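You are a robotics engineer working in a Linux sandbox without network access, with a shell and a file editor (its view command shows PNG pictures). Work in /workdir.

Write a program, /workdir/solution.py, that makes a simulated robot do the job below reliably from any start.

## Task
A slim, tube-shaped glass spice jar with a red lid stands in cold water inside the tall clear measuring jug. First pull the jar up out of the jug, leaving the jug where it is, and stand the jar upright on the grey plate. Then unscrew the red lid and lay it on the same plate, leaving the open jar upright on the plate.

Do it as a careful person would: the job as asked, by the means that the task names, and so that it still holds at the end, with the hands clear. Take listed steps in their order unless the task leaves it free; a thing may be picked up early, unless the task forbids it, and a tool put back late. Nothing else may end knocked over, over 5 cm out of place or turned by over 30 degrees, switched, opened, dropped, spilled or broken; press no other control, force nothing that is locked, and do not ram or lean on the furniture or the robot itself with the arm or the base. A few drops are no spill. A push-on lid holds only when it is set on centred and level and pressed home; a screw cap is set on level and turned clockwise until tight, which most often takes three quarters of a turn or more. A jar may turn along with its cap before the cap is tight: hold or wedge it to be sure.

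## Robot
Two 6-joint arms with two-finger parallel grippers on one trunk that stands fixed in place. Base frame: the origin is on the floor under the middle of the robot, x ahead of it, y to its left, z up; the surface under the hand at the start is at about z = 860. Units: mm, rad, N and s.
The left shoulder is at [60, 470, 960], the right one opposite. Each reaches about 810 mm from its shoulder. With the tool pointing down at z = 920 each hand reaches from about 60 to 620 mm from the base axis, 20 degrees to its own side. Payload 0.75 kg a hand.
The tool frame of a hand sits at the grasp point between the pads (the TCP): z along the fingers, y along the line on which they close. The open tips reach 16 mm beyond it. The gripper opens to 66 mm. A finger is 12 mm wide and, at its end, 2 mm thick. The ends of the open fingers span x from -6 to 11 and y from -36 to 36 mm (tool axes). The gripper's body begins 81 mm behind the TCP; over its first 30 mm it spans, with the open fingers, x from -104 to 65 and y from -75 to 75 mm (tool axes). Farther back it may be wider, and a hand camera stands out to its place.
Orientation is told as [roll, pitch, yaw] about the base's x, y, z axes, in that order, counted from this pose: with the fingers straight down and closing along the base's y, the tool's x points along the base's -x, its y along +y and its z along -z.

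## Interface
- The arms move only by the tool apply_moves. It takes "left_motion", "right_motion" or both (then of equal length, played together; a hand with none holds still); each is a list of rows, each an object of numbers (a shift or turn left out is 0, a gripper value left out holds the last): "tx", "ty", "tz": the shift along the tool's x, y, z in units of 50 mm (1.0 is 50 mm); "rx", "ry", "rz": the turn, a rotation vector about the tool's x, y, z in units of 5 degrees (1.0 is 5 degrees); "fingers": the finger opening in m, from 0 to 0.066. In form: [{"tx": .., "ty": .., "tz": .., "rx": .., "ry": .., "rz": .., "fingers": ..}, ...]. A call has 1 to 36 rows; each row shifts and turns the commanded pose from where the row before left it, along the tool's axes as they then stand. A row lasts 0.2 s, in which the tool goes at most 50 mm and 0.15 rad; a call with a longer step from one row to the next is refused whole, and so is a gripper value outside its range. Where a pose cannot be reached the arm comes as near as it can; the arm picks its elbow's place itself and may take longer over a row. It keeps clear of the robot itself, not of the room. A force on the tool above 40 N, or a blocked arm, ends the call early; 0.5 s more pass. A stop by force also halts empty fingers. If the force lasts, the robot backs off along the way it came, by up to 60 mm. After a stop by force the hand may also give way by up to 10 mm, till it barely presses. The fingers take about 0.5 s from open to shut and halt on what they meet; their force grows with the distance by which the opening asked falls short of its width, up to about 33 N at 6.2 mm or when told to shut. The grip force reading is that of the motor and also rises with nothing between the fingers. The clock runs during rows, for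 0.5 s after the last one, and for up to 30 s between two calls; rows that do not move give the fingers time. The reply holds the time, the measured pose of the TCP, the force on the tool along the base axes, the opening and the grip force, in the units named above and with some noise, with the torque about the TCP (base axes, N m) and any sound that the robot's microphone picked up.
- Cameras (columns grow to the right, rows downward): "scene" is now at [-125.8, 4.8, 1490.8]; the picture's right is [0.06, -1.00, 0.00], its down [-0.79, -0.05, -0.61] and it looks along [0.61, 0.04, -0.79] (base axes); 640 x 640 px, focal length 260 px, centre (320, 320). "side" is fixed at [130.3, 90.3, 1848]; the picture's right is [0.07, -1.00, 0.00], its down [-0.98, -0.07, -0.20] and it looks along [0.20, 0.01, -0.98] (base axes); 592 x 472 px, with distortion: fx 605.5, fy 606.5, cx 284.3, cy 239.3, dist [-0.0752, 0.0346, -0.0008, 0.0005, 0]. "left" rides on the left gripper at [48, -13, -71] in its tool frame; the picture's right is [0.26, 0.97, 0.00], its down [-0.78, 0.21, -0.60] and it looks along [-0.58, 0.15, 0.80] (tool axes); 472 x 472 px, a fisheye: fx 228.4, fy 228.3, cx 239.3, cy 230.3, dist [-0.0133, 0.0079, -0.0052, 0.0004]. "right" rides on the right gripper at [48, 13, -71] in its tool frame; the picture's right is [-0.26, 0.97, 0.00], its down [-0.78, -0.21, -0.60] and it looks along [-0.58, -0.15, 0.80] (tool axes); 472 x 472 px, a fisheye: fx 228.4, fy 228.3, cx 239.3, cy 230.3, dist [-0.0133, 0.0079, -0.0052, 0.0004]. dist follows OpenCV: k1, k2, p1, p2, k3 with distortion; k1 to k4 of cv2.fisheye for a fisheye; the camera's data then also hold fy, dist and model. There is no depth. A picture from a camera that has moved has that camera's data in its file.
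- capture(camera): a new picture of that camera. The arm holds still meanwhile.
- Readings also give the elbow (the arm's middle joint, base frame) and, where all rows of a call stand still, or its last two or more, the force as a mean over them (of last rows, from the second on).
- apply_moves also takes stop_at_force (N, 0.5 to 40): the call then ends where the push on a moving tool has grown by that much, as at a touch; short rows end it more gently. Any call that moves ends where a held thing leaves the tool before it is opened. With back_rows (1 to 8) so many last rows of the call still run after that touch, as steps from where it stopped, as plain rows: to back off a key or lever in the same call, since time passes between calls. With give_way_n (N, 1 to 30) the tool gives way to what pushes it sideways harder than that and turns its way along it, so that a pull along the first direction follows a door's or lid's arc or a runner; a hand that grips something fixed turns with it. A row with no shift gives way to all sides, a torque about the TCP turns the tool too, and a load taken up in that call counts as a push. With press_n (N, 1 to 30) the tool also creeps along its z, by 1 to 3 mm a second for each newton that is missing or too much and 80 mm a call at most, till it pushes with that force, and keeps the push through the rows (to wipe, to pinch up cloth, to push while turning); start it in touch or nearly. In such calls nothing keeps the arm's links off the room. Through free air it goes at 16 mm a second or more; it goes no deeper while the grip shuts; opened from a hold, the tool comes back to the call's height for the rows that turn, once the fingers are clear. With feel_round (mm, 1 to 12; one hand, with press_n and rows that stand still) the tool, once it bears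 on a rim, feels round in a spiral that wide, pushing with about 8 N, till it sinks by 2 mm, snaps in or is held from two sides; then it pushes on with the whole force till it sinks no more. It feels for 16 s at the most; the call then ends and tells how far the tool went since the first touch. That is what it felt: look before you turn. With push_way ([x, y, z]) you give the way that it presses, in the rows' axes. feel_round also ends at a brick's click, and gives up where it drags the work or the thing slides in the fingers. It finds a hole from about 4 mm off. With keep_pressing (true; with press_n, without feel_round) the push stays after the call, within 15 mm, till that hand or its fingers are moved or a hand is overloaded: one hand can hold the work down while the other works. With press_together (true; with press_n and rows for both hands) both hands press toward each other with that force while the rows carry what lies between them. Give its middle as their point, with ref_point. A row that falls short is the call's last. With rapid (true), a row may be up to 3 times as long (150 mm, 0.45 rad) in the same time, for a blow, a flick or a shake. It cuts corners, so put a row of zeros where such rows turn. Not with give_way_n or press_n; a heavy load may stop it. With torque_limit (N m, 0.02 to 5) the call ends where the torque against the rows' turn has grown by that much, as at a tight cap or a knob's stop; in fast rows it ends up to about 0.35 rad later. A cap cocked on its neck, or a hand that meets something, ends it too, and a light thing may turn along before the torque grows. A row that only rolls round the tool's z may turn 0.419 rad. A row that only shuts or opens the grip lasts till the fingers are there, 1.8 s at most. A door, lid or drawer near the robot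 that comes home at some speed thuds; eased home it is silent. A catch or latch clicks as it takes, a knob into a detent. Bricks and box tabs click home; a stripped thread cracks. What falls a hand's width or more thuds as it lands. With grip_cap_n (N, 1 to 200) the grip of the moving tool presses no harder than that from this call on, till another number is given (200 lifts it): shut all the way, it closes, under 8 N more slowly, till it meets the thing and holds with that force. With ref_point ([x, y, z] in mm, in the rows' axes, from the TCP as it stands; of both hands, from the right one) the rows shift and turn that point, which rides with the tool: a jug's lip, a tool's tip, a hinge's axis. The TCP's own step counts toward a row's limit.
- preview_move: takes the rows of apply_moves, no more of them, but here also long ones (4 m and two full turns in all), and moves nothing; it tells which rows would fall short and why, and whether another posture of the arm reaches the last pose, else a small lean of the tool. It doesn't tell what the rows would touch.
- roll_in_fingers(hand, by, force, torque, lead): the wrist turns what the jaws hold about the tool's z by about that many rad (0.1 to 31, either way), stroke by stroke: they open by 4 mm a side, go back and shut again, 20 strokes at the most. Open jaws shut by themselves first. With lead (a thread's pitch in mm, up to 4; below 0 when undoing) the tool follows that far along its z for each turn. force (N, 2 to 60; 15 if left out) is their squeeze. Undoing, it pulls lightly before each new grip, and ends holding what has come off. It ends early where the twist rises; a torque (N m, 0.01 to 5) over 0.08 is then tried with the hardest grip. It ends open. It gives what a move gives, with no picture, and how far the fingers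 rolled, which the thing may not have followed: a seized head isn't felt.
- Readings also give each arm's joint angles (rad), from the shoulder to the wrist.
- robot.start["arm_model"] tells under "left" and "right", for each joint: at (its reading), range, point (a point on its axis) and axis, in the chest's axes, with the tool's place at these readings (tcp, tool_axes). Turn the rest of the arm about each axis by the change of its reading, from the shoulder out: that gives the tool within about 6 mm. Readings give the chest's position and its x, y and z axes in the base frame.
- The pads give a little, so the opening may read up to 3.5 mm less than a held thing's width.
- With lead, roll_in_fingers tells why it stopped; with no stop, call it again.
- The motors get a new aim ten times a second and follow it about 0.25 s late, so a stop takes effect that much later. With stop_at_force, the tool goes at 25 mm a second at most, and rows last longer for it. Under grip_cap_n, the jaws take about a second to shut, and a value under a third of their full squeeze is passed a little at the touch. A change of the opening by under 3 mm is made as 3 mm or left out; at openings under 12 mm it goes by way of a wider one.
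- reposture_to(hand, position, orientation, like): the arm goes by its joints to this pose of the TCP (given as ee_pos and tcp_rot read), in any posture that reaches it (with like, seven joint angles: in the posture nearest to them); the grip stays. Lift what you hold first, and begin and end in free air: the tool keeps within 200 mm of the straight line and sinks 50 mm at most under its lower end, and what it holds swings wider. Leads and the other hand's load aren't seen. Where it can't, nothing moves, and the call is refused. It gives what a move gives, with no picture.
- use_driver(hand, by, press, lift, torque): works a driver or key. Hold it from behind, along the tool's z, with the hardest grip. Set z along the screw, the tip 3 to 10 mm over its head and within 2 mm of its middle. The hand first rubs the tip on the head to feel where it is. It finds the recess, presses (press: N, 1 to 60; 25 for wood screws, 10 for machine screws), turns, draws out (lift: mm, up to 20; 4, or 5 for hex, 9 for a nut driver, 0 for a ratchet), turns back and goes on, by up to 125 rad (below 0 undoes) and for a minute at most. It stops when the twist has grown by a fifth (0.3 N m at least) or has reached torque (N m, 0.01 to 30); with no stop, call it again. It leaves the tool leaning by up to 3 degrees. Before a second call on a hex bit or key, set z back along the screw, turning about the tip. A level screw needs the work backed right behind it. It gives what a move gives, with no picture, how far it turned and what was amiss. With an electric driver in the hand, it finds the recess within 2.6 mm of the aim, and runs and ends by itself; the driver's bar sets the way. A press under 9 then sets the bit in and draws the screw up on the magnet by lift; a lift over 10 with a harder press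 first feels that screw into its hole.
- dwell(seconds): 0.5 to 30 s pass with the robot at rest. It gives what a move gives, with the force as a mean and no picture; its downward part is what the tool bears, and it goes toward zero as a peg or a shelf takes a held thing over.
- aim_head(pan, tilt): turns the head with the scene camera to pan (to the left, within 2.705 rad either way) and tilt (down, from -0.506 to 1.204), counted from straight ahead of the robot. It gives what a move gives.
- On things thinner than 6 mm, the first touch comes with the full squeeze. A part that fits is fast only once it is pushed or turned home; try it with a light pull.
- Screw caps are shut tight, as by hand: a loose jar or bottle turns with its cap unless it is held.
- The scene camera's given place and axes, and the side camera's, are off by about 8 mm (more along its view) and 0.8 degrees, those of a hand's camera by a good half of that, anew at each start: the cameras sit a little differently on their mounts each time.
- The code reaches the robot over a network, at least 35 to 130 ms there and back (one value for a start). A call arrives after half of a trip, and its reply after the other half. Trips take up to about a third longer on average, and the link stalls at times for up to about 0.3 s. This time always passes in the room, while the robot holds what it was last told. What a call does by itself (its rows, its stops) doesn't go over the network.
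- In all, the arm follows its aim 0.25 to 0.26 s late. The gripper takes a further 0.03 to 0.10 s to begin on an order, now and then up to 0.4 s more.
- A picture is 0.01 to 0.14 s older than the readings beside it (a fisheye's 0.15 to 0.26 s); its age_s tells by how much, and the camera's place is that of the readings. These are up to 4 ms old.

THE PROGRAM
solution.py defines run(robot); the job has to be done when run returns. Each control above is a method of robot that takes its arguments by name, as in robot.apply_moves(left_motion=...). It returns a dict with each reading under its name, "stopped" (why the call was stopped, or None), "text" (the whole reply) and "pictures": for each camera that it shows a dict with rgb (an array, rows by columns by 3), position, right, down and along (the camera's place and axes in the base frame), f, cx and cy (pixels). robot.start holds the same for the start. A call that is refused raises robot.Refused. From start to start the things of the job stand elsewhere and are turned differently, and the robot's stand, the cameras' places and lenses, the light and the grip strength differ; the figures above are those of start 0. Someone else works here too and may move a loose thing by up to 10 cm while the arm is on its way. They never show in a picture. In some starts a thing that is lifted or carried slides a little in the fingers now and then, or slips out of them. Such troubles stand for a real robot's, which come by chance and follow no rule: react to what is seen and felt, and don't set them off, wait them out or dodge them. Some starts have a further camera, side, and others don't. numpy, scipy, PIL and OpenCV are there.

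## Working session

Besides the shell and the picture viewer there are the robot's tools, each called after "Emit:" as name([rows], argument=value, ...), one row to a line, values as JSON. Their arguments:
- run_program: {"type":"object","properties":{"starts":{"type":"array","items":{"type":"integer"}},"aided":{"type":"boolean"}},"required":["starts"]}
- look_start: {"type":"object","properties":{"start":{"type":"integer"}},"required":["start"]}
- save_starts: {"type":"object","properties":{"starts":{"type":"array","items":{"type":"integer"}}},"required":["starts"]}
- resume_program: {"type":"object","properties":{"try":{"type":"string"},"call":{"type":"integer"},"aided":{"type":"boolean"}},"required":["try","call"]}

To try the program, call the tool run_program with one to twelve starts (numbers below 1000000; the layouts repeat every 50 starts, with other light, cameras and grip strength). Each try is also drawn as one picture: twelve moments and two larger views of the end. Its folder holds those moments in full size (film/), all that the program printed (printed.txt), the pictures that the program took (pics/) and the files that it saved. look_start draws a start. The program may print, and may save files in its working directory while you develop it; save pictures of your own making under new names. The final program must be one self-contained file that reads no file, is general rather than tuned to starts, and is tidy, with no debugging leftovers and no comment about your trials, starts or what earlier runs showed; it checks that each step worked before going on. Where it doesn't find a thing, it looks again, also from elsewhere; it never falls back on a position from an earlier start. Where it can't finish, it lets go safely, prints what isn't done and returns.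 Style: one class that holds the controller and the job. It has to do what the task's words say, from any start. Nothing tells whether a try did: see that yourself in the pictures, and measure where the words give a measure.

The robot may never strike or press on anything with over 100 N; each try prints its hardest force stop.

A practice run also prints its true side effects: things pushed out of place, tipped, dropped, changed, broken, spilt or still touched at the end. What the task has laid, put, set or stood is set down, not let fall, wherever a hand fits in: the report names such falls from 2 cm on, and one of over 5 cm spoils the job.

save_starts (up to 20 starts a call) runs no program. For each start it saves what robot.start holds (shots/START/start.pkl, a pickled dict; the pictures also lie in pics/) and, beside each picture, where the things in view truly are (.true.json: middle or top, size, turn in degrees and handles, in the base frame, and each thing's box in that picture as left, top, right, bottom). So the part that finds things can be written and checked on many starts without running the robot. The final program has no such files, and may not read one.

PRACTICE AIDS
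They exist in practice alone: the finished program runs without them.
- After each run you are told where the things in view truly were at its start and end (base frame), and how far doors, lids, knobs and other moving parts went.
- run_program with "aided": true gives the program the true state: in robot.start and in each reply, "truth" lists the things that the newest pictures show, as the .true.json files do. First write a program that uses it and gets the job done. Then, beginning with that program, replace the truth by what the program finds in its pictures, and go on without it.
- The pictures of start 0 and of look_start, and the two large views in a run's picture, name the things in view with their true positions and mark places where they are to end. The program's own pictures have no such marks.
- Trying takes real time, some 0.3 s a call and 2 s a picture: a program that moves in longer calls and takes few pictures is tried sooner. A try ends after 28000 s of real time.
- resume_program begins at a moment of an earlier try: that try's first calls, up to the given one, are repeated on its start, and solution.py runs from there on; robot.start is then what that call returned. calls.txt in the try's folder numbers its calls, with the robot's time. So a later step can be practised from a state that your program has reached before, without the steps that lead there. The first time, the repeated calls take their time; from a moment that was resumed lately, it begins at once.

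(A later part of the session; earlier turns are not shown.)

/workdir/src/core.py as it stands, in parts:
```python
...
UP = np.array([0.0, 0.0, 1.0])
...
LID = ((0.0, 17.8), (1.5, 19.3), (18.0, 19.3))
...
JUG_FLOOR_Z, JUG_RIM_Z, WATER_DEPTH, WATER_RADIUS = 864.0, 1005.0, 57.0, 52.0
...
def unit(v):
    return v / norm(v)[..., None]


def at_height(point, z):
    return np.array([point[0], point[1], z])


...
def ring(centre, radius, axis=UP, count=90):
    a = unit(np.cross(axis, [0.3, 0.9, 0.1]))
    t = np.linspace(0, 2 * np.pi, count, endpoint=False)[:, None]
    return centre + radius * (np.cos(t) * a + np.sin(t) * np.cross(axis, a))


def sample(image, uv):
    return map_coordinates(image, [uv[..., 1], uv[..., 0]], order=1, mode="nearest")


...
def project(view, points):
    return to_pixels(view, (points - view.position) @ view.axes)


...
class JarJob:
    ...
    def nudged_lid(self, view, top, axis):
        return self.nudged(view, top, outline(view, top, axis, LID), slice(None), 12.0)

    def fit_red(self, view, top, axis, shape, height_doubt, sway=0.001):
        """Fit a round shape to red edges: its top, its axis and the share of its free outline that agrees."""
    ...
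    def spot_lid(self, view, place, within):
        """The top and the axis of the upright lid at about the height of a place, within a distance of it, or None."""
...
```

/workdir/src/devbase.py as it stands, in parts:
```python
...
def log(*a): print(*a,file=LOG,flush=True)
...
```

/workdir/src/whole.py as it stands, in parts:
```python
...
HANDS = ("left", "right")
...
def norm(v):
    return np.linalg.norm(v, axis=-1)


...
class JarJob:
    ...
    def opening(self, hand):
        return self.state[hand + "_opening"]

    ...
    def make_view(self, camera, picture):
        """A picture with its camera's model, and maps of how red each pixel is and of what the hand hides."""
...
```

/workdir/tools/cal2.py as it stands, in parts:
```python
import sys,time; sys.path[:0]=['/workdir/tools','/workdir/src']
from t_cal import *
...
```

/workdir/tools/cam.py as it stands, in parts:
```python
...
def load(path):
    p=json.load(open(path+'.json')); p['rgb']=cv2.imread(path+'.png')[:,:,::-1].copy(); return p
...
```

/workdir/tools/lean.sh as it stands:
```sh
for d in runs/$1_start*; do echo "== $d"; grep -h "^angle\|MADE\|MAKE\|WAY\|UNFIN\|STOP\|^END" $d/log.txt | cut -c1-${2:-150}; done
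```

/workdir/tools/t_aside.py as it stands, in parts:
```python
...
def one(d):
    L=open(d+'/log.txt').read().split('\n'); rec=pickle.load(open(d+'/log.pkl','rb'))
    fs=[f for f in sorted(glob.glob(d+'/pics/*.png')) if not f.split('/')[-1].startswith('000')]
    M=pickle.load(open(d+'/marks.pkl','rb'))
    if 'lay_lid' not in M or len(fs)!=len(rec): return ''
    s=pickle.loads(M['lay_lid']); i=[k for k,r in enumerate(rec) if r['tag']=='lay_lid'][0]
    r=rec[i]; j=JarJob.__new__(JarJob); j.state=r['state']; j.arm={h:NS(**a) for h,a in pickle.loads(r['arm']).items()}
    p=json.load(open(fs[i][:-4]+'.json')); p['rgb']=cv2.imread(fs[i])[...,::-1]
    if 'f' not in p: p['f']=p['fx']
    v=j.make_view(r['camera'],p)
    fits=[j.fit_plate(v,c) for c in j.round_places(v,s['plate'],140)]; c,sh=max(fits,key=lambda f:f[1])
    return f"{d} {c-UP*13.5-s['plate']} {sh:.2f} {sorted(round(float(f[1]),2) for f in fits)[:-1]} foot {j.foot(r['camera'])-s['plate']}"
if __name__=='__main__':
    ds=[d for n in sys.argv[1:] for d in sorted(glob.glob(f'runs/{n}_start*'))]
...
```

Emit:
run_program(starts=[5011,5023,5032,5033,5038,5040,5027,5036], aided=true)

```text
start 5011: the program ran to its end; ended at 177 s after 104 calls; force stops 0; side effects: none; picture: runs/080_start5011/film.png
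truly, at the start (base frame, mm): saffron jar middle [440.0, 62.0, 914.0], turned -90.0 degrees; side plate middle [398.0, -212.0, 870.0], turned 110.0 degrees; lid middle [440.0, 62.0, 958.0], turned -90.0 degrees; measuring jug middle [455.0, 62.0, 932.0], turned 0.0 degrees; utensil drawer middle [513.0, 60.0, 742.0], slid to 0.0 (shut 0.0, open 340.0)
truly, at the end (base frame, mm): saffron jar middle [401.0, -212.0, 916.0], turned -33.0 degrees; side plate middle [398.0, -212.0, 870.0], turned 110.0 degrees; lid middle [401.0, -212.0, 961.0], turned -33.0 degrees; measuring jug middle [415.0, 81.0, 932.0], turned 3.0 degrees; mixing bowl middle [750.0, -200.0, 919.0], turned -90.0 degrees; pestle middle [630.0, 362.0, 879.0], turned -82.0 degrees
truly, parts that move: utensil drawer slides from 0 (shut) to 340 (open) mm: 0 at the start, 0 to 0 on the way, 0 at the end; linen drawer slides from 0 (shut) to 340 (open) mm: 0 at the start, 0 to 0 on the way, 0 at the end

start 5023: the program ran to its end; ended at 131 s after 87 calls; force stops 0; side effects: none; picture: runs/080_start5023/film.png
truly, at the start (base frame, mm): saffron jar middle [440.0, 65.0, 914.0], turned -90.0 degrees; side plate middle [387.0, -154.0, 870.0], turned -170.0 degrees; lid middle [440.0, 65.0, 958.0], turned -90.0 degrees; measuring jug middle [455.0, 65.0, 932.0], turned 0.0 degrees
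truly, at the end (base frame, mm): saffron jar middle [461.0, 46.0, 914.0], turned -83.0 degrees; side plate middle [387.0, -154.0, 870.0], turned -170.0 degrees; measuring jug middle [459.0, 64.0, 932.0], turned 4.0 degrees; lid middle [461.0, 46.0, 958.0], turned -83.0 degrees; pestle middle [630.0, 365.0, 879.0], turned -82.0 degrees
truly, parts that move: utensil drawer slides from 0 (shut) to 340 (open) mm: 0 at the start, 0 to 0 on the way, 0 at the end
Trouble in stand_jar: the water round the jar is not seen
Trouble in stand_jar: the water round the jar is not seen
Trouble in stand_jar: the water round the jar is not seen
Trouble in stand_jar: the water round the jar is not seen

start 5032: the program ran to its end; ended at 161 s after 98 calls; force stops 0; side effects: measuring jug was to be left alone; picture: runs/080_start5032/film.png
truly, at the start (base frame, mm): saffron jar middle [440.0, 118.0, 914.0], turned -90.0 degrees; side plate middle [416.0, -208.0, 870.0], turned 124.0 degrees; lid middle [440.0, 118.0, 958.0], turned -90.0 degrees; measuring jug middle [455.0, 118.0, 932.0], turned 0.0 degrees; utensil drawer middle [513.0, 110.0, 742.0], slid to 0.0 (shut 0.0, open 340.0)
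truly, at the end (base frame, mm): saffron jar middle [428.0, -209.0, 916.0], turned 44.0 degrees; side plate middle [416.0, -208.0, 870.0], turned 124.0 degrees; lid middle [428.0, -209.0, 961.0], turned 44.0 degrees; measuring jug middle [442.0, 113.0, 932.0], turned 25.0 degrees; mixing bowl middle [750.0, -150.0, 919.0], turned -90.0 degrees; utensil drawer middle [513.0, 110.0, 742.0], slid to 0.0 (shut 0.0, open 340.0); spatula middle [680.0, -435.0, 864.0], turned -8.0 degrees; pinch bowl middle [713.0, 39.0, 881.0], turned -90.0 degrees; place mat middle [810.0, -166.0, 861.0], its own corners [[570.0, 0.0, 862.0], [570.0, -333.0, 862.0], [1050.0, -333.0, 862.0], [1050.0, 0.0, 862.0]], 100% lying open; teaspoon middle [690.0, -495.0, 867.0], turned -5.0 degrees; linen drawer middle [513.0, -570.0, 742.0], slid to 0.0 (shut 0.0, open 340.0)
truly, parts that move: utensil drawer slides from 0 (shut) to 340 (open) mm: 0 at the start, 0 to 0 on the way, 0 at the end; linen drawer slides from 0 (shut) to 340 (open) mm: 0 at the start, 0 to 0 on the way, 0 at the end
Trouble in stand_jar: the left hand does not reach far enough
Trouble in clear_hands: the left hand does not reach far enough
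Trouble in clear_hands: the left hand does not reach far enough
Trouble in stand_jar: the right arm is held up
Trouble in clear_hands: the left hand does not reach far enough
Trouble in clear_hands: the left hand does not reach far enough
Trouble in stand_jar: the right arm is held up
Trouble in clear_hands: the left hand does not reach far enough
Trouble in clear_hands: the left hand does not reach far enough
Trouble in stand_jar: the right arm is held up
Trouble in clear_hands: the left hand does not reach far enough
Trouble in clear_hands: the left hand does not reach far enough

start 5033: the program ran to its end; ended at 160 s after 96 calls; force stops 0; side effects: none; picture: runs/080_start5033/film.png
truly, at the start (base frame, mm): saffron jar middle [440.0, 153.0, 914.0], turned -90.0 degrees; side plate middle [399.0, -61.0, 870.0], turned 133.0 degrees; lid middle [440.0, 153.0, 958.0], turned -90.0 degrees; measuring jug middle [455.0, 153.0, 932.0], turned 0.0 degrees; dish of chopped pistachios middle [650.0, 300.0, 875.0], turned -90.0 degrees; utensil drawer middle [513.0, 160.0, 742.0], slid to 0.0 (shut 0.0, open 340.0); pestle middle [630.0, 453.0, 879.0], turned -82.0 degrees
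truly, at the end (base frame, mm): saffron jar middle [382.0, -42.0, 916.0], turned -159.0 degrees; side plate middle [399.0, -61.0, 870.0], turned 133.0 degrees; lid middle [382.0, -42.0, 961.0], turned -159.0 degrees; measuring jug middle [466.0, 164.0, 932.0], turned -1.0 degrees; mixing bowl middle [750.0, -100.0, 919.0], turned -90.0 degrees; pestle middle [630.0, 453.0, 879.0], turned -82.0 degrees
truly, parts that move: utensil drawer slides from 0 (shut) to 340 (open) mm: 0 at the start, 0 to 0 on the way, 0 at the end

start 5038: the program ran to its end; ended at 141 s after 94 calls; force stops 0; side effects: none; picture: runs/080_start5038/film.png
truly, at the start (base frame, mm): saffron jar middle [440.0, 116.0, 914.0], turned -90.0 degrees; side plate middle [426.0, -213.0, 870.0], turned -103.0 degrees; lid middle [440.0, 116.0, 958.0], turned -90.0 degrees; measuring jug middle [455.0, 116.0, 932.0], turned 0.0 degrees; utensil drawer middle [513.0, 110.0, 742.0], slid to 0.0 (shut 0.0, open 340.0); dish of chopped pistachios middle [650.0, 250.0, 875.0], turned -90.0 degrees; pestle middle [630.0, 416.0, 879.0], turned -82.0 degrees
truly, at the end (base frame, mm): saffron jar middle [443.0, -208.0, 916.0], turned 122.0 degrees; side plate middle [426.0, -213.0, 870.0], turned -103.0 degrees; lid middle [443.0, -208.0, 961.0], turned 122.0 degrees; measuring jug middle [461.0, 120.0, 932.0], turned 2.0 degrees; mixing bowl middle [750.0, -150.0, 919.0], turned -90.0 degrees; spatula middle [680.0, -435.0, 864.0], turned -8.0 degrees; pinch bowl middle [713.0, 39.0, 881.0], turned -90.0 degrees; pestle middle [630.0, 416.0, 879.0], turned -82.0 degrees; place mat middle [810.0, -166.0, 861.0], its own corners [[570.0, 0.0, 862.0], [570.0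, -333.0, 862.0], [1050.0, -333.0, 862.0], [1050.0, 0.0, 862.0]], 100% lying open; teaspoon middle [690.0, -495.0, 867.0], turned -5.0 degrees
truly, parts that move: utensil drawer slides from 0 (shut) to 340 (open) mm: 0 at the start, 0 to 0 on the way, 0 at the end; linen drawer slides from 0 (shut) to 340 (open) mm: 0 at the start, 0 to 0 on the way, 0 at the end

start 5040: the program ran to its end; ended at 145 s after 98 calls; force stops 0; side effects: none; picture: runs/080_start5040/film.png
truly, at the start (base frame, mm): saffron jar middle [490.0, 201.0, 914.0], turned -90.0 degrees; side plate middle [473.0, -148.0, 870.0], turned -3.0 degrees; lid middle [490.0, 201.0, 958.0], turned -90.0 degrees; measuring jug middle [505.0, 201.0, 932.0], turned 0.0 degrees
truly, at the end (base frame, mm): saffron jar middle [478.0, -151.0, 916.0], turned -176.0 degrees; side plate middle [473.0, -148.0, 870.0], turned -3.0 degrees; lid middle [478.0, -151.0, 961.0], turned -176.0 degrees; measuring jug middle [504.0, 192.0, 932.0], turned 4.0 degrees; mixing bowl middle [800.0, -150.0, 919.0], turned -90.0 degrees; pinch bowl middle [763.0, 39.0, 881.0], turned -90.0 degrees; spatula middle [730.0, -435.0, 864.0], turned -8.0 degrees
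truly, parts that move: utensil drawer slides from 0 (shut) to 340 (open) mm: 0 at the start, 0 to 0 on the way, 0 at the end; linen drawer slides from 0 (shut) to 340 (open) mm: 0 at the start, 0 to 0 on the way, 0 at the end

start 5027: the program ran to its end; ended at 165 s after 100 calls; force stops 0; side effects: none; picture: runs/080_start5027/film.png
truly, at the start (base frame, mm): saffron jar middle [440.0, 84.0, 914.0], turned -90.0 degrees; side plate middle [421.0, -270.0, 870.0], turned 74.0 degrees; lid middle [440.0, 84.0, 958.0], turned -90.0 degrees; measuring jug middle [455.0, 84.0, 932.0], turned 0.0 degrees; utensil drawer middle [513.0, 110.0, 742.0], slid to 0.0 (shut 0.0, open 340.0)
truly, at the end (base frame, mm): saffron jar middle [412.0, -265.0, 916.0], turned -90.0 degrees; side plate middle [421.0, -270.0, 870.0], turned 74.0 degrees; lid middle [412.0, -265.0, 961.0], turned -90.0 degrees; measuring jug middle [439.0, 77.0, 932.0], turned 2.0 degrees; spatula middle [680.0, -435.0, 864.0], turned -8.0 degrees; pestle middle [630.0, 384.0, 879.0], turned -82.0 degrees; mixing bowl middle [750.0, -150.0, 919.0], turned -90.0 degrees
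truly, parts that move: utensil drawer slides from 0 (shut) to 340 (open) mm: 0 at the start, 0 to 0 on the way, 0 at the end; linen drawer slides from 0 (shut) to 340 (open) mm: 0 at the start, 0 to 0 on the way, 0 at the end

start 5036: the program ran to its end; ended at 163 s after 106 calls; force stops 0; side effects: measuring jug was pushed out of place; picture: runs/080_start5036/film.png
truly, at the start (base frame, mm): saffron jar middle [440.0, 78.0, 914.0], turned -90.0 degrees; side plate middle [438.0, -150.0, 870.0], turned 110.0 degrees; lid middle [440.0, 78.0, 958.0], turned -90.0 degrees; measuring jug middle [455.0, 78.0, 932.0], turned 0.0 degrees; dish of chopped pistachios middle [650.0, 200.0, 875.0], turned -90.0 degrees; utensil drawer middle [513.0, 60.0, 742.0], slid to 0.0 (shut 0.0, open 340.0); pestle middle [630.0, 378.0, 879.0], turned -82.0 degrees
truly, at the end (base frame, mm): saffron jar middle [423.0, -140.0, 916.0], turned -30.0 degrees; side plate middle [438.0, -150.0, 870.0], turned 110.0 degrees; lid middle [423.0, -140.0, 961.0], turned -30.0 degrees; measuring jug middle [448.0, 77.0, 932.0], turned 37.0 degrees; mixing bowl middle [750.0, -200.0, 919.0], turned -90.0 degrees; pinch bowl middle [713.0, -11.0, 881.0], turned -90.0 degrees; utensil drawer middle [513.0, 60.0, 742.0], slid to 0.0 (shut 0.0, open 340.0); pestle middle [630.0, 378.0, 879.0], turned -82.0 degrees
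truly, parts that move: utensil drawer slides from 0 (shut) to 340 (open) mm: 0 at the start, 0 to 0 on the way, 0 at the end
Trouble in stand_jar: the right hand falls short
Trouble in stand_jar: the right hand falls short
```

```bash
cd /workdir && sh tools/lean.sh 080 135 | grep -v "does not reach far"
```

```text
== runs/080_start5011
angle -134.0931357217712 0
MADE rel 0 lid [391  58 956] t25 y-79 | jar [409  62 916] t25 y-79 [441.0, 62.0, 932.0] 4.0
   WAY offset [-39.   -7.5   0. ] axis [-13.5   3.7] tool x [54.7  2.1] z [-10.7  -8.4] axis in tool [-23.7   3.9]
END True rel 0 lid [ 401 -212  961] t0 y-33 | jar [ 401 -212  916] t0 y-33 [415.0, 81.0, 932.0] 3.0
== runs/080_start5023
angle -142.86945741469532 8
   STOP 30 stopped in row 4 (left hand): the held thing left the tool; the commanded pose is now the measured one
MAKE FAIL stopped in row 4 (left hand): the held thing left the tool; the commanded pose is now the measured one
MADE rel 0 lid [461  46 958] t0 y-83 | jar [461  46 914] t0 y-83 [459.0, 64.0, 932.0] 4.0
UNFINISHED stand_jar RuntimeError('the water round the jar is not seen') look_into_jug < pull_out < fetch_jar < stand_jar < f
UNFINISHED stand_jar RuntimeError('the water round the jar is not seen') look_into_jug < pull_out < fetch_jar < stand_jar < f
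UNFINISHED stand_jar RuntimeError('the water round the jar is not seen') look_into_jug < pull_out < fetch_jar < stand_jar < f
UNFINISHED stand_jar RuntimeError('the water round the jar is not seen') look_into_jug < pull_out < fetch_jar < stand_jar < f
END False rel 0 lid [461  46 958] t0 y-83 | jar [461  46 914] t0 y-83 [459.0, 64.0, 932.0] 4.0
== runs/080_start5027
angle -104.46075000059815 0
MADE rel 0 lid [401  59 958] t21 y-78 | jar [414  69 916] t21 y-78 [442.0, 79.0, 932.0] 5.0
   WAY offset [-27.  -19.5   0. ] axis [-15.1 -10.8] tool x [47.8 29.5] z [-7.5 -8.6] axis in tool [-28.5   4.4]
END True rel 0 lid [ 412 -265  961] t0 y-90 | jar [ 412 -265  916] t0 y-90 [439.0, 77.0, 932.0] 2.0
== runs/080_start5032
angle -148.6822238815418 0
MADE rel 0 lid [387 119 956] t26 y-83 | jar [406 120 916] t26 y-83 [437.0, 116.0, 932.0] -3.0
   WAY offset [-39.  -3.   0.] axis [-13.4   8.9] tool x [54.7  2.6] z [-16.9   2.3] axis in tool [-28.5 -12.2]
UNFINISHED stand_jar RuntimeError('the right arm is held up') settle < settle < close_in < pick_up < pick_up_jar < fetch_jar < stand_ja
UNFINISHED stand_jar RuntimeError('the right arm is held up') settle < settle < hover < find_jar < fetch_jar < stand_jar < f
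UNFINISHED stand_jar RuntimeError('the right arm is held up') settle < settle < close_in < pick_up < pick_up_jar < fetch_jar < stand_ja
END False rel 0 lid [ 428 -209  961] t0 y44 | jar [ 428 -209  916] t0 y44 [442.0, 113.0, 932.0] 25.0
== runs/080_start5033
angle 58.459753320927426 8
MADE rel 0 lid [475 161 954] t29 y-85 | jar [454 157 915] t29 y-85 [459.0, 155.0, 932.0] 2.0
   WAY offset [30.   7.5  0. ] axis [-0.  0.] tool x [-54.4 -14.3] z [11.  -0.2] axis in tool [-10.6  -2.9]
END True rel 0 lid [382 -42 961] t0 y-159 | jar [382 -42 916] t0 y-159 [466.0, 164.0, 932.0] -1.0
== runs/080_start5036
angle -130.46924188815274 0
MADE rel 0 lid [393  74 957] t23 y-75 | jar [410  77 916] t23 y-75 [444.0, 80.0, 932.0] 7.0
   WAY offset [-37.5 -10.5   0. ] axis [0. 0.] tool x [54.8  9.3] z [-9.1 -6.8] axis in tool [-10.    5.4]
UNFINISHED stand_jar RuntimeError('the right hand falls short') play < play < settle < settle < place_from_side < stand_jar < f
UNFINISHED stand_jar RuntimeError('the right hand falls short') play < play < settle < settle < place_from_side < stand_jar < f
END True rel 0 lid [ 423 -140  961] t0 y-30 | jar [ 423 -140  916] t0 y-30 [448.0, 77.0, 932.0] 37.0
== runs/080_start5038
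angle 53.95379170214928 0
MADE rel 0 lid [473 122 957] t23 y-86 | jar [455 119 916] t23 y-86 [456.0, 116.0, 932.0] 2.0
   WAY offset [34.5  3.   0. ] axis [16.5  0.2] tool x [-53.   -5.3] z [21.1  1.7] axis in tool [-35.6  -1.8]
END True rel 0 lid [ 443 -208  961] t0 y122 | jar [ 443 -208  916] t0 y122 [461.0, 120.0, 932.0] 2.0
== runs/080_start5040
angle -51.27219868316409 0
MADE rel 0 lid [498 167 956] t26 y-94 | jar [493 186 916] t26 y-94 [503.0, 198.0, 932.0] 3.0
   WAY offset [ 13.5 -31.5   0. ] axis [  6.7 -18.7] tool x [-24.3  50.5] z [  6.5 -10.2] axis in tool [-30.6  -0.9]
END True rel 0 lid [ 478 -151  961] t0 y-176 | jar [ 478 -151  916] t0 y-176 [504.0, 192.0, 932.0] 4.0
```

```bash
cd /workdir && f(){ sed -n '/^MADE/,$p' runs/080_start$1/log.txt | grep -v "plate \|  red " | cut -c1-${3:-175} | head -$2; }; f 5032 52; echo; echo; f 5036 44 | tail -38
```

```text
MADE rel 0 lid [387 119 956] t26 y-83 | jar [406 120 916] t26 y-83 [437.0, 116.0, 932.0] -3.0
== MARK stand_jar call 29 t 53.2
  look #6 scene rel 0 lid [387 119 956] t26 y-83 | jar [406 120 916] t26 y-83
  look #7 scene rel 0 lid [387 119 956] t26 y-83 | jar [406 120 916] t26 y-83
   settle l [ 385.9  127.8 1077. ] [ 1.6 -1.7  1.2] lead [-1.8 -0.8  3.5]
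  look #8 left rel 0 lid [387 119 956] t26 y-83 | jar [406 120 916] t26 y-83
   settle l [ 391.9  125.  1034.7] [-1.3  0.4  0.3] lead [-0.5 -1.2  3.3]
  look #9 left rel 0 lid [387 119 956] t26 y-83 | jar [406 120 916] t26 y-83
     water [ 39.   6. -57.]
   WAY offset [-39.  -3.   0.] axis [-13.4   8.9] tool x [54.7  2.6] z [-16.9   2.3] axis in tool [-28.5 -12.2]
   settle l [ 394.9  121.4 1053.5] [1.1 0.3 1. ] lead [-1.5 -1.5  2.2]
  look #10 left rel 0 lid [387 119 956] t26 y-83 | jar [406 120 916] t26 y-83
   settle l [ 392.   124.3 1020.9] [-0.  -0.9 -1. ] lead [-1.5 -0.6  3.2]
  look #11 left rel 0 lid [387 119 956] t26 y-83 | jar [406 120 916] t26 y-83
   settle l [391.4 124.  992.4] [1.3 0.6 0.1] lead [-2.8 -1.2  3.1]
  look #12 left rel 0 lid [386 120 956] t26 y-83 | jar [406 120 916] t26 y-83
   MOVED measuring jug [437.0, 116.0, 933.0] [436.0, 118.0, 934.0] -3.0
   settle l [389.3 122.5 983.5] [-0.9  0.4  2.7] [0.1 0.7 0.2] lead [-2.  -2.3  0.2]
  look #13 left rel 0 lid [384 122 956] t27 y-81 | jar [404 121 916] t27 y-81
   MOVED measuring jug [435.0, 117.0, 934.0] [427.0, 119.0, 939.0] -5.0
   ease l [384.5 124.7 966.5] [ 1.   1.3 -3.2] lead [-2.  -2.3  0.2]
   MOVED measuring jug [427.0, 119.0, 939.0] [428.0, 118.0, 938.0] -4.0
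   grip left 82.9 [385.1 126.  962.6] z [-17.2   2.5 -54.6] F [4.8, -0.9, 7.1] T [-0.18, 0.01, 0.02] op 37.4 32.3 rel 0 lid [376 123 956] t31 y-78 | jar [399 122 918] t31 y-78
  look #14 left rel 0 lid [376 123 956] t31 y-78 | jar [399 122 918] t31 y-78
   MOVED measuring jug [428.0, 118.0, 938.0] [424.0, 121.0, 932.0] -4.0
   settle l [ 396.9  134.1 1089.2] [-3.2 -1.7 -5. ] lead [ 1.2 -0.6  5.2]
   MOVED measuring jug [424.0, 121.0, 932.0] [438.0, 110.0, 932.0] 26.0
  look #15 left rel 0 lid [ 465  123 1107] t15 y63 | jar [ 475  118 1064] t15 y63
   MOVED measuring jug [438.0, 110.0, 932.0] [442.0, 113.0, 932.0] 25.0
   settle l [ 286.9 -158.3 1014.1] [  1.1   4.  -15.8] [ 0.9 -1.  -2.9] lead [-0.8 -3.5 23.9]
  look #16 left rel 0 lid [ 292 -167 1013] t16 y33 | jar [ 298 -178  970] t16 y33
  look #17 scene rel 0 lid [ 292 -167 1013] t16 y33 | jar [ 298 -178  971] t16 y33
   settle l [ 407.5 -180.4  991.7] [ 0.1 -0.3  3.4] [-1.  -0.3 -0.3] lead [ 0.2 -3.  20.7]
  look #18 scene rel 0 lid [ 412 -187  994] t18 y41 | jar [ 420 -198  952] t17 y41
   before left 110.0 [ 409.5 -183.8  983.7] z [ 24.2 -44.8 -26.3] F [-16.3, 30.5, -3.8] T [-0.25, -0.15, -0.02] op 37.4 31.7 rel 0 lid [ 415 -190  986] t15 y42 | jar [ 422 -19
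   let go left 112.0 [ 409.1 -183.8  983.2] z [ 24.1 -44.8 -26.3] F [-1.4, 0.1, -2.2] T [-0.26, -0.21, -0.01] op 66.0 0.1 rel 0 lid [ 428 -209  961] t0 y44 | jar [ 428 -209  9
   down left 33/32.6/-4 30/32.8/2 27/32.1/1
   rise left 112.0 [ 409.1 -183.8  983.2] z [ 24.1 -44.8 -26.3] F [-1.4, 0.1, -2.2] T [-0.26, -0.21, -0.01] op 66.0 0.1 rel 0 lid [ 428 -209  961] t0 y44 | jar [ 428 -209  916
UNFINISHED stand_jar RuntimeError('the left hand does not reach far enough') reaching < from_above < rise < rise < withdraw < stand_jar < f
   rise left 113.6 [ 409.1 -183.8  983.2] z [ 24.  -44.8 -26.4] F [-1.1, 0.8, -1.3] T [-0.22, -0.21, 0.0] op 66.0 0.1 rel 0 lid [ 428 -209  961] t0 y44 | jar [ 428 -209  916] 
   rise left 115.2 [ 409.1 -183.8  983.3] z [ 24.  -44.8 -26.4] F [-1.7, 0.9, -0.6] T [-0.18, -0.15, 0.0] op 66.0 0.1 rel 0 lid [ 428 -209  961] t0 y44 | jar [ 428 -209  916] 
== MARK stand_jar_again call 66 t 115.2
  look #19 scene rel 0 lid [ 428 -209  961] t0 y44 | jar [ 428 -209  916] t0 y44
  look #20 scene rel 0 lid [ 428 -209  961] t0 y44 | jar [ 428 -209  916] t0 y44
  look #21 side rel 0 lid [ 428 -209  961] t0 y44 | jar [ 428 -209  916] t0 y44
   settle r [ 411.8 -218.2 1092. ] [-2.1 -0.7  4.2] lead [ 2.1  0.7 -4.2]
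  look #22 right rel 0 lid [ 428 -209  961] t0 y44 | jar [ 428 -209  916] t0 y44
   settle r [ 429.1 -209.  1035.1] [ 2.3 -1.4 12.7] [ 4.  -2.5  5.2] [ 2.  -3.3  3. ] lead [ -6.1   7.8 -25.1]
  look #23 right rel 0 lid [ 428 -209  961] t0 y44 | jar [ 428 -209  916] t0 y44
UNFINISHED stand_jar RuntimeError('the right arm is held up') settle < settle < close_in < pick_up < pick_up_jar < fetch_jar < stand_jar < f
   rise left 131.9 [ 409.4 -178.8  937.7] z [ 23.2 -42.7 -30.4] F [-8.5, 16.6, -18.7] T [-3.46, -1.44, 0.08] op 66.0 0.1 rel 0 lid [ 428 -209  961] t0 y44 | jar [ 428 -209  91
   rise left 133.4 [ 409.2 -178.9  936.2] z [ 23.1 -42.7 -30.5] F [-8.2, 18.2, -18.8] T [-3.32, -1.32, 0.05] op 66.0 0.0 rel 0 lid [ 428 -209  961] t0 y44 | jar [ 428 -209  91


   settle l [ 407.6   66.4 1033.8] [ 0.4 -0.8  1.2] lead [ 0.  -0.3 -4.5]
  look #9 left rel 0 lid [393  74 957] t23 y-75 | jar [410  77 916] t23 y-75
     water [ 40.5  12.  -57. ]
   WAY offset [-37.5 -10.5   0. ] axis [0. 0.] tool x [54.8  9.3] z [-9.1 -6.8] axis in tool [-10.    5.4]
   settle l [ 396.7   75.1 1053.1] [ 0.1  1.6 -0.1] lead [-0.1 -1.9 -4.4]
  look #10 left rel 0 lid [393  74 957] t23 y-75 | jar [410  77 916] t23 y-75
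   settle l [ 396.9   74.7 1017.7] [ 0.6 -0.1  1.9] lead [-0.7 -1.8 -6.3]
  look #11 left rel 0 lid [393  74 957] t23 y-75 | jar [410  77 916] t23 y-75
   MOVED measuring jug [444.0, 80.0, 932.0] [443.0, 81.0, 933.0] 7.0
   settle l [397.3  71.4 986.7] [ 0.6 -1.2 -0.5] lead [-1.3 -0.6 -5.8]
  look #12 left rel 0 lid [392  75 957] t23 y-75 | jar [409  78 917] t23 y-75
   MOVED measuring jug [443.0, 81.0, 933.0] [440.0, 84.0, 935.0] 8.0
   settle l [393.7  70.9 980.1] [1.1 1.2 0.2] [ 0.2 -1.2  0.3] lead [-2.7 -0.5 -6.4]
  look #13 left rel 0 lid [389  78 958] t24 y-70 | jar [407  81 917] t24 y-70
   MOVED measuring jug [440.0, 84.0, 934.0] [436.0, 84.0, 937.0] 8.0
   MOVED measuring jug [436.0, 84.0, 937.0] [433.0, 84.0, 939.0] 8.0
   ease l [389.9  71.  963.7] [0.3 0.3 6.3] [-0.9  1.2  0. ] lead [ -3.   -0.8 -10.4]
   grip left 77.0 [389.   72.3 963.2] z [-11.4  -4.2 -56. ] F [-6.4, 7.9, 4.1] T [0.08, 0.18, 0.0] op 37.8 33.1 rel 0 lid [381  77 958] t28 y-64 | jar [402  81 918] t28 y-64
  look #14 left rel 0 lid [381  77 958] t28 y-64 | jar [402  81 918] t28 y-64
   MOVED measuring jug [434.0, 84.0, 938.0] [431.0, 89.0, 932.0] 9.0
   settle l [ 394.8   87.  1084. ] [-2.8  0.5 -5.6] lead [-0.2 -1.4 -4.8]
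   MOVED measuring jug [431.0, 89.0, 932.0] [461.0, 81.0, 938.0] 37.0
  look #15 left rel 0 lid [ 489   94 1092] t11 y64 | jar [ 495   89 1049] t11 y64
   MOVED measuring jug [461.0, 82.0, 938.0] [448.0, 77.0, 932.0] 37.0
   settle l [ 207.    68.6 1056. ] [-1.4  0.4 -1.7] lead [ 1.2 -1.7 -3.1]
  look #16 left rel 0 lid [ 209   60 1062] t18 y0 | jar [ 206   46 1020] t18 y0
   settle r [ 178.5   -3.7 1035.2] [-2.9 -2.3 -5.2] [ 0.6 -0.4 -0.4] lead [2.3 2.7 5.6]
  look #17 right rel 0 lid [ 208   60 1061] t18 y0 | jar [ 206   47 1018] t18 y0
   settle r [ 190.8   16.  1034.1] [ 0.7  0.7 -1.5] lead [1.6 2.1 7.1]
  look #18 right rel 0 lid [ 208   60 1060] t18 y0 | jar [ 206   47 1018] t18 y0
   ease r [ 202.4   50.2 1016.3] [-0.3  0.8  0.2] lead [1.6 2.1 7.1]
   grip right 107.1 [ 204.1   51.2 1015.8] z [ 15.7  46.1 -30.2] F [-3.4, -10.7, 1.5] T [-0.03, -0.07, -0.05] op 40.3 33.1 rel 0 lid [ 208   61 1060] t18 y0 | jar [ 206   47 1
   before left 107.1 [ 205.3   69.5 1051.5] z [ -9.5 -48.6 -28.9] F [-0.7, 2.5, 1.3] T [-0.01, 0.09, 0.04] op 37.8 33.0 rel 0 lid [ 208   61 1060] t18 y0 | jar [ 206   47 1017
   let go left 108.3 [ 205.3   68.7 1052.8] z [ -9.4 -48.7 -28.6] F [-2.0, 2.4, 1.5] T [-0.09, -0.04, 0.24] op 65.8 0.0 rel 0 lid [ 208   61 1059] t18 y0 | jar [ 206   47 1016
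   rise left 108.3 [ 205.3   68.7 1052.8] z [ -9.4 -48.7 -28.6] F [-2.0, 2.4, 1.5] T [-0.09, -0.04, 0.24] op 65.8 0.0 rel 0 lid [ 208   61 1059] t18 y0 | jar [ 206   47 1016] 
   KEY right hand out of reach, approached as far as the arm can row 2 (row 2: the arm can't take that pose from this posture; short by 18.0 mm and 0.035 rad)
UNFINISHED stand_jar RuntimeError('the right hand falls short') play < play < settle < settle < place_from_side < stand_jar < f
== MARK stand_jar_again call 69 t 119.3
```

```bash
cd /workdir && cat > tools/leanset.py <<'E'
import sys,glob,pickle,json,os,re
sys.path.insert(0,'/workdir/src')
import numpy as np, importlib
from PIL import Image
import whole as W
from whole import *
def views(d,want):
    rec=pickle.load(open(d+'/log.pkl','rb'))
    pics=[f for f in sorted(glob.glob(d+'/pics/*.png')) if not os.path.basename(f).startswith('000_')]
    if len(pics)!=len(rec): return
    for i,(r,f) in enumerate(zip(rec,pics)):
        if r['camera'] not in HANDS or not want(r): continue
        j=JarJob.__new__(JarJob); j.state=r['state']; j.lid_off=False
        j.arm={h:SimpleNamespace(**a) for h,a in pickle.loads(r['arm']).items()}
        p=json.load(open(f[:-4]+'.json')); p['rgb']=np.array(Image.open(f).convert('RGB'))
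        yield i,f,r,j,j.make_view(r['camera'],p)
def in_jug(r):
    T=r['T']
    if not all(k in T for k in('lid','measuring jug','saffron jar')): return False
    g=T['measuring jug']; c=np.array(g['centre'][:2])-15*np.array([np.cos(np.radians(g['yaw'])),np.sin(np.radians(g['yaw']))])
    r['c']=c; o=np.array(T['lid']['centre'][:2])-c; h=r['camera']
    return 8<norm(o)<45 and T['lid']['centre'][2]<962 and r['state'][h+'_opening']>60 and 1005<r['state'][h+'_ee_pos'][2]<1045 and norm(np.subtract(r['state'][h+'_ee_pos'],T['lid']['centre'])[:2])<30
if __name__=='__main__':
    out=[]
    for d in sorted(glob.glob('/workdir/runs/0*_start*')):
        if not os.path.exists(d+'/log.pkl'): continue
        try:
            for i,f,r,j,v in views(d,in_jug): out.append((d,i))
        except Exception as e: pass
    pickle.dump(out,open('/workdir/out/leanset.pkl','wb')); print(len(out), sorted({d[14:17] for d,i in out}))
E
python3 tools/leanset.py; python3 - <<'E'
import glob
from PIL import Image
fs=[f for f in sorted(glob.glob('/workdir/runs/080_start5023/pics/*left.png'))]
print([f[-12:-9] for f in fs])
im=Image.new('RGB',(944,472))
for i,f in enumerate(fs[-2:]): im.paste(Image.open(f).convert('RGB'),(472*i,0))
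im.save('/workdir/out/m.png')
E
```

```text
105 ['019', '021', '022', '023', '024', '025', '026', '027', '028', '029', '030', '032', '037', '038', '039', '040', '042', '047', '054', '073', '079', '080']
['000', '012', '015', '018', '022', '028', '052', '054', '066', '069', '080', '083', '094', '097']
```

View /workdir/out/m.png

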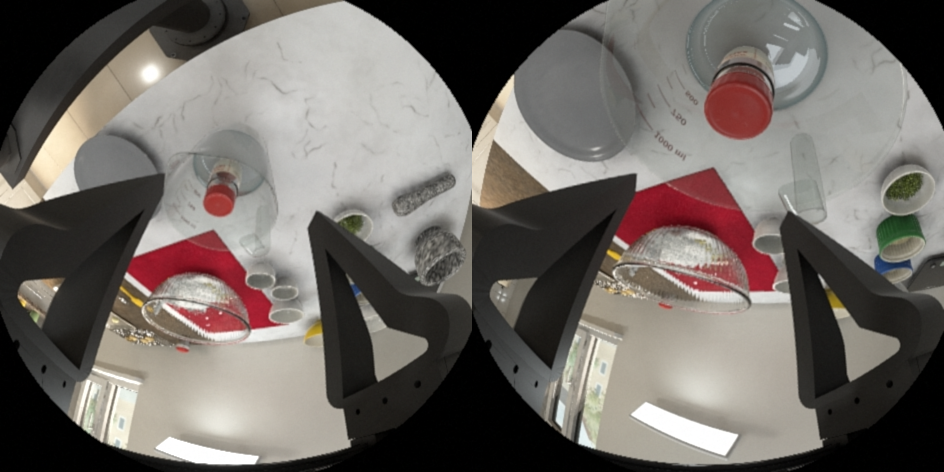

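```bash
cd /workdir && cat > tools/leaneval.py <<'E'
from leanset import *
from multiprocessing import Pool
def water(view, top, depth):
    span = np.arange(-45, 46, 1.5)
    centres = top + np.stack(np.meshgrid(span, span, -depth), -1).reshape(-1, 3)
    rings = np.array([ring(0, WATER_RADIUS + offset, count=48) for offset in (-1.5, 2)])
    uv = project(view, centres[:, None, None] + rings)
    light = sample(np.log(view.grey + 30), uv)
    free = sample(view.hidden + (view.red > 0.2), uv).max(1) == 0
    rise = (light[:, 1] - light[:, 0]) * free
    best = np.clip(rise, -0.03, 0.1).sum(1).argmax()
    return centres[best], np.sum(rise[best] > 0.025)/max(free[best].sum(),32), np.mean(rise[best]>0.025)
def one(d):
    res=[]
    for i,f,r,j,v in views(d,in_jug):
        T=r['T']; lid=np.array(T['lid']['centre']); ax=unit(lid-T['saffron jar']['centre']); ttop=lid+ax*9
        seen=j.spot_lid(v,at_height(ttop,965),150)
        if seen is None: res.append((T['lid']['tilt'],d[14:],i,None)); continue
        top=seen[0]; w,sh,old=water(v,top,57); off=at_height(top-w,0)
        g=j.nudged_lid(v,top,UP)
        fits=[j.fit_red(v,j.nudged_lid(v,top,a),a,LID,8) for a in [unit(UP+unit(off)*t) for t in(0,.35,.6,1.05)]]
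        fr=max([j.fit_red(v,f[0],f[1],LID,8,sway=.4) for f in fits[::2]],key=lambda f:f[2])
        res.append((T['lid']['tilt'],d[14:],i,dict(toff=norm(ttop[:2]-r['c']),off=norm(off),sh=sh,old=old,s=[f[2] for f in fits],z=[f[0][2] for f in fits],fr=np.degrees(np.arccos(fr[1][2])),fs=fr[2],dirr=np.degrees(np.arccos(np.clip(unit(off)@unit(at_height(ttop,0)-[*r['c'],0]),-1,1))))))
    return res
if __name__=='__main__':
    ds=sorted({d for d,i in pickle.load(open('/workdir/out/leanset.pkl','rb'))})
    R=[x for r in Pool(8).map(one,ds) for x in r]; pickle.dump(R,open('/workdir/out/leanres.pkl','wb'))
    last=None
    for t,d,i,x in sorted(R,key=lambda r:r[:3]):
        if (t,d)==last: continue
        last=t,d
        if x and t==0 and x['toff']<18: continue
        print(t,d[:3]+d[9:],'None' if x is None else f"off {x['toff']:.0f}/{x['off']:.0f} d{x['dirr']:.0f} w {x['sh']:.2f} s "+' '.join(f'{s*100:.0f}' for s in x['s'])+f" free {x['fr']:.0f} {x['fs']*100:.0f}")
E
cd tools && python3 leaneval.py
```

```text
0 02539 off 26/25 d0 w 0.80 s 93 68 72 77 free 3 90
0 02617 off 25/27 d3 w 0.88 s 87 95 87 90 free 26 95
0 0262 off 18/20 d1 w 0.71 s 88 97 90 65 free 24 92
0 02717 off 23/22 d0 w 0.96 s 67 98 95 83 free 13 97
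0 0272 off 26/25 d5 w 0.92 s 82 58 80 55 free 2 92
0 0273 off 21/18 d13 w 1.00 s 82 68 78 50 free 31 88
0 02810 off 21/22 d6 w 0.96 s 80 93 98 82 free 24 100
0 02817 off 25/23 d1 w 0.96 s 88 93 93 82 free 23 97
0 02821 off 26/24 d7 w 0.77 s 72 53 58 62 free 6 78
0 0285 off 26/28 d2 w 0.95 s 93 72 53 63 free 3 95
0 0287 off 24/23 d5 w 0.97 s 87 67 52 57 free 4 90
0 02917 off 26/23 d1 w 0.90 s 88 93 95 75 free 27 90
0 02922 off 25/27 d1 w 0.88 s 72 90 87 63 free 24 93
0 0373808 off 25/29 d8 w 0.83 s 92 75 80 78 free 5 90
0 0385008 off 24/29 d5 w 0.92 s 95 67 60 58 free 3 97
0 0385617 off 23/21 d2 w 0.96 s 85 97 93 80 free 25 95
0 0386002 off 20/20 d4 w 0.90 s 85 95 92 88 free 25 95
0 0395823 off 25/23 d2 w 0.90 s 80 93 95 77 free 24 97
0 0395936 off 24/20 d2 w 1.00 s 88 73 70 67 free 1 93
0 0396215 off 20/15 d15 w 0.94 s 77 95 90 80 free 27 93
0 0396319 off 20/21 d8 w 0.94 s 75 93 100 82 free 27 100
0 0396422 off 25/26 d3 w 0.81 s 73 100 100 90 free 13 100
0 0396527 off 22/21 d0 w 0.94 s 78 97 95 77 free 26 97
0 0396733 off 19/20 d5 w 0.88 s 83 90 75 73 free 27 92
0 054110506 off 26/22 d1 w 0.83 s 82 92 82 77 free 29 93
0 0805023 off 24/23 d18 w 0.97 s 93 72 58 53 free 3 93
1 02539 off 25/24 d1 w 0.92 s 75 58 57 53 free 2 80
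2 02721 off 28/26 d0 w 0.95 s 75 82 85 68 free 6 78
3 02539 off 26/21 d16 w 0.69 s 78 75 60 55 free 2 80
4 02721 off 26/26 d2 w 0.82 s 73 75 58 62 free 6 77
5 02617 off 20/24 d22 w 0.90 s 82 53 78 55 free 28 90
17 02939 off 36/32 d2 w 0.97 s 82 95 72 52 free 14 95
19 0252 off 34/33 d2 w 0.83 s 75 82 73 68 free 26 83
19 02617 off 35/29 d0 w 0.90 s 68 95 82 57 free 22 90
20 0252 off 35/28 d1 w 0.85 s 88 98 77 50 free 14 95
20 02621 off 39/32 d0 w 0.96 s 73 82 68 72 free 20 85
20 0385239 off 35/33 d1 w 0.94 s 67 98 60 62 free 20 98
21 0278 off 36/33 d17 w 1.00 s 73 95 78 62 free 19 100
21 0805027 off 35/29 d1 w 0.92 s 78 92 82 68 free 19 93
22 02539 off 35/32 d2 w 0.88 s 73 97 78 50 free 18 97
22 0385721 off 34/25 d18 w 0.93 s 92 75 82 78 free 8 88
22 0386002 off 36/36 d1 w 0.90 s 90 90 92 97 free 11 97
22 0386126 off 37/38 d3 w 0.90 s 90 75 73 83 free 5 90
23 019566 off 35/29 d4 w 0.82 s 73 98 75 55 free 17 97
23 021566 off 35/29 d4 w 0.87 s 75 93 75 65 free 17 92
23 022566 off 35/29 d4 w 0.87 s 78 97 73 45 free 17 93
23 023566 off 35/29 d4 w 0.85 s 77 95 77 57 free 17 95
23 024566 off 35/29 d4 w 0.87 s 82 93 78 58 free 15 95
23 0385306 off 35/30 d8 w 0.83 s 63 68 63 60 free 11 67
23 0805036 off 40/42 d10 w 0.77 s 73 65 73 67 free 42 88
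23 0805038 off 36/27 d2 w 0.97 s 90 98 75 57 free 17 95
25 02617 off 35/32 d6 w 1.00 s 85 100 85 62 free 22 100
25 02621 off 36/37 d6 w 1.00 s 82 95 100 67 free 28 100
25 0385103 off 40/36 d7 w 0.92 s 80 80 82 92 free 22 87
25 0805011 off 39/39 d8 w 0.82 s 78 88 72 73 free 38 92
26 0385534 off 39/35 d1 w 0.85 s 68 83 78 72 free 36 80
26 0805032 off 39/39 d16 w 0.78 s 72 73 72 68 free 16 67
26 0805040 off 36/29 d3 w 1.00 s 77 100 83 58 free 21 98
28 03012237 off 35/33 d1 w 1.00 s 78 87 92 77 free 29 92
29 0385534 off 38/37 d4 w 0.85 s 70 77 80 83 free 20 82
29 0805033 off 36/32 d8 w 1.00 s 72 93 100 60 free 29 100
30 0262 off 35/32 d3 w 0.79 s 78 93 97 68 free 29 95
30 07945 off 36/31 d0 w 0.93 s 60 75 82 55 free 29 95
32 0385823 off 36/32 d1 w 0.81 s 70 62 60 72 free 40 83
36 0385008 off 36/31 d11 w 0.88 s 62 58 65 57 free 40 73
37 0385103 off 40/37 d2 w 0.75 s 67 70 80 90 free 47 92
41 0385534 off 40/41 d7 w 0.73 s 42 52 38 38 free 24 52
46 0385008 off 38/33 d16 w 0.65 s 57 57 57 52 free 50 63
46 0385823 off 38/44 d14 w 0.74 s 60 62 70 55 free 19 73
46 07945 off 38/28 d22 w 0.75 s 48 52 63 58 free 45 100
47 02617 off 39/49 d36 w 0.63 s 35 42 48 58 free 45 100
47 0262 off 38/38 d15 w 0.65 s 85 80 87 92 free 45 100
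47 0268 off 39/28 d10 w 0.62 s 57 58 67 72 free 43 100
50 0385103 off 40/46 d4 w 0.62 s 70 68 77 87 free 58 95
```

```bash
cd /workdir && cat > tools/leaneval2.py <<'E'
from leanset import *
from multiprocessing import Pool
def want(r):
    T=r['T']
    if not all(k in T for k in('lid','measuring jug','saffron jar')): return False
    g=T['measuring jug']; c=np.array(g['centre'][:2])-15*np.array([np.cos(np.radians(g['yaw'])),np.sin(np.radians(g['yaw']))])
    r['c']=c; o=np.array(T['lid']['centre'][:2])-c; h=r['camera']
    return 17<norm(o)<45 and T['lid']['centre'][2]<962 and 42<r['state'][h+'_opening']<50 and 1000<r['state'][h+'_ee_pos'][2]<1035 and norm(np.subtract(r['state'][h+'_ee_pos'],T['lid']['centre'])[:2])<30
def one(d):
    res=[]
    try:
      for i,f,r,j,v in views(d,want):
        T=r['T']; lid=np.array(T['lid']['centre']); ax=unit(lid-T['saffron jar']['centre']); ttop=lid+ax*9
        off=unit(at_height(ttop,0)-[*r['c'],0]); side=unit(at_height(v.position-ttop,0))@off
        seen=j.spot_lid(v,at_height(ttop,965),150)
        if seen is None: res.append((T['lid']['tilt'],d[14:],i,'None')); continue
        top=seen[0]
        fits=[j.fit_red(v,j.nudged_lid(v,top,a),a,LID,8,sway=.2) for a in [unit(UP+off*t) for t in(0,.45,1.0)]]
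        b=max(fits,key=lambda f:f[2])
        res.append((T['lid']['tilt'],d[14:],i,f"side {side:.1f} "+' '.join(f'{np.degrees(np.arcsin(f[1]@off)):.0f}/{f[2]*100:.0f}' for f in fits)+f" -> {np.degrees(np.arcsin(b[1]@off)):.0f} err {np.degrees(np.arccos(b[1]@ax)):.0f}"))
    except Exception as e: pass
    return res
if __name__=='__main__':
    ds=sorted({d for d,i in pickle.load(open('/workdir/out/leanset.pkl','rb'))})
    R=[x for r in Pool(8).map(one,ds) for x in r]
    last=None
    for t,d,i,x in sorted(R,key=lambda r:r[:3]):
        if (t,d)==last or d<'026': continue
        last=t,d
        print(t,d[:3]+d[9:],x)
E
cd tools && python3 leaneval2.py
```

```text
0 02617 side -0.9 1/93 2/93 2/92 -> 1 err 2
0 0262 side -1.0 1/90 2/90 4/88 -> 1 err 2
0 02621 side -1.0 -5/85 -3/83 32/65 -> -5 err 6
0 02717 side -1.0 -2/90 -0/92 1/95 -> 1 err 2
0 0272 side -1.0 -2/93 -1/93 0/93 -> -2 err 2
0 02721 side -1.0 4/93 5/90 6/88 -> 4 err 6
0 0273 side -1.0 -2/90 1/87 2/93 -> 2 err 2
0 02810 side 0.7 8/95 16/97 34/93 -> 16 err 19
0 02817 side 0.7 -1/90 14/85 39/87 -> -1 err 5
0 02821 side -1.0 -2/88 -3/90 24/62 -> -3 err 9
0 0285 side -1.0 0/93 2/93 32/70 -> 0 err 1
0 0287 side -1.0 -2/92 -2/90 -0/93 -> -0 err 2
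0 02910 side -1.0 1/92 2/97 2/95 -> 2 err 6
0 02917 side -1.0 -0/93 -1/88 1/90 -> -0 err 3
0 02922 side -1.0 2/92 2/93 4/93 -> 2 err 3
0 0373808 side -0.8 3/90 4/93 6/97 -> 6 err 8
0 0385008 side -0.9 2/92 2/92 3/90 -> 2 err 4
0 0385617 side -1.0 -1/90 3/90 4/93 -> 4 err 5
0 0386002 side -1.0 5/92 7/93 8/92 -> 7 err 7
0 0395823 side -1.0 3/90 4/93 5/95 -> 5 err 6
0 0395936 side -1.0 -4/93 -2/97 30/68 -> -2 err 3
0 0396215 side -1.0 -0/95 -1/93 3/97 -> 3 err 5
0 0396319 side -1.0 2/95 3/92 5/92 -> 2 err 2
0 0396422 side -1.0 3/92 4/93 4/90 -> 4 err 4
0 0396527 side -1.0 3/92 4/90 6/92 -> 3 err 3
0 0396733 side -1.0 3/82 3/83 20/87 -> 20 err 20
0 0396838 side -1.0 8/95 9/93 10/95 -> 8 err 8
0 047100021 side -1.0 5/92 6/93 7/92 -> 6 err 8
0 054110506 side -0.8 -9/93 18/85 23/85 -> -9 err 9
5 02617 side -1.0 -1/93 -1/93 1/92 -> -1 err 8
17 02939 side -1.0 16/100 16/100 17/100 -> 16 err 1
19 02617 side -1.0 17/95 18/93 18/97 -> 18 err 1
20 0385239 side -1.0 20/97 21/98 21/98 -> 21 err 3
21 02621 side -1.0 12/87 12/90 13/88 -> 12 err 8
21 0278 side -1.0 20/98 20/98 20/98 -> 20 err 8
21 0805027 side -1.0 19/100 20/100 20/100 -> 19 err 2
22 0385721 side -0.8 18/98 18/98 18/98 -> 18 err 4
22 0386002 side -1.0 23/100 22/100 23/100 -> 23 err 1
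22 0386126 side -1.0 23/100 23/100 24/100 -> 23 err 1
23 0385306 side -1.0 18/97 19/97 20/97 -> 18 err 5
23 0805036 side -0.9 26/100 26/100 26/100 -> 26 err 4
23 0805038 side -1.0 20/100 20/100 20/100 -> 20 err 5
25 02617 side -1.0 24/100 24/100 24/100 -> 24 err 2
25 02621 side -1.0 29/95 29/98 29/98 -> 29 err 5
25 0805011 side -0.9 27/100 27/98 27/100 -> 27 err 2
26 0805032 side -1.0 25/100 25/100 26/100 -> 25 err 2
26 0805040 side -0.9 24/95 25/93 25/93 -> 24 err 3
28 03012237 side -0.9 29/100 29/100 29/98 -> 29 err 1
29 0385534 side -0.8 -15/78 26/100 26/100 -> 26 err 3
29 0805033 side -1.0 29/97 29/97 29/97 -> 29 err 4
30 0262 side -1.0 29/100 29/100 29/100 -> 29 err 1
30 07945 side -0.9 26/97 27/100 28/100 -> 27 err 4
34 0385823 side -1.0 -12/63 34/100 34/100 -> 34 err 1
36 0385008 side -1.0 -12/73 31/100 33/100 -> 31 err 5
40 0385103 side -1.0 -16/61 41/100 42/98 -> 41 err 1
41 0385103 side -0.9 -15/57 43/100 43/100 -> 43 err 2
41 0385534 side -0.9 -22/53 38/100 38/100 -> 38 err 2
46 0385008 side -1.0 -12/53 42/100 42/98 -> 42 err 4
46 0385823 side -1.0 -11/45 46/100 46/100 -> 46 err 1
47 02617 side -1.0 44/100 44/100 44/100 -> 44 err 4
47 0262 side -1.0 45/47 45/100 50/53 -> 45 err 1
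47 0385823 side -0.9 -12/50 47/100 47/100 -> 47 err 1
```

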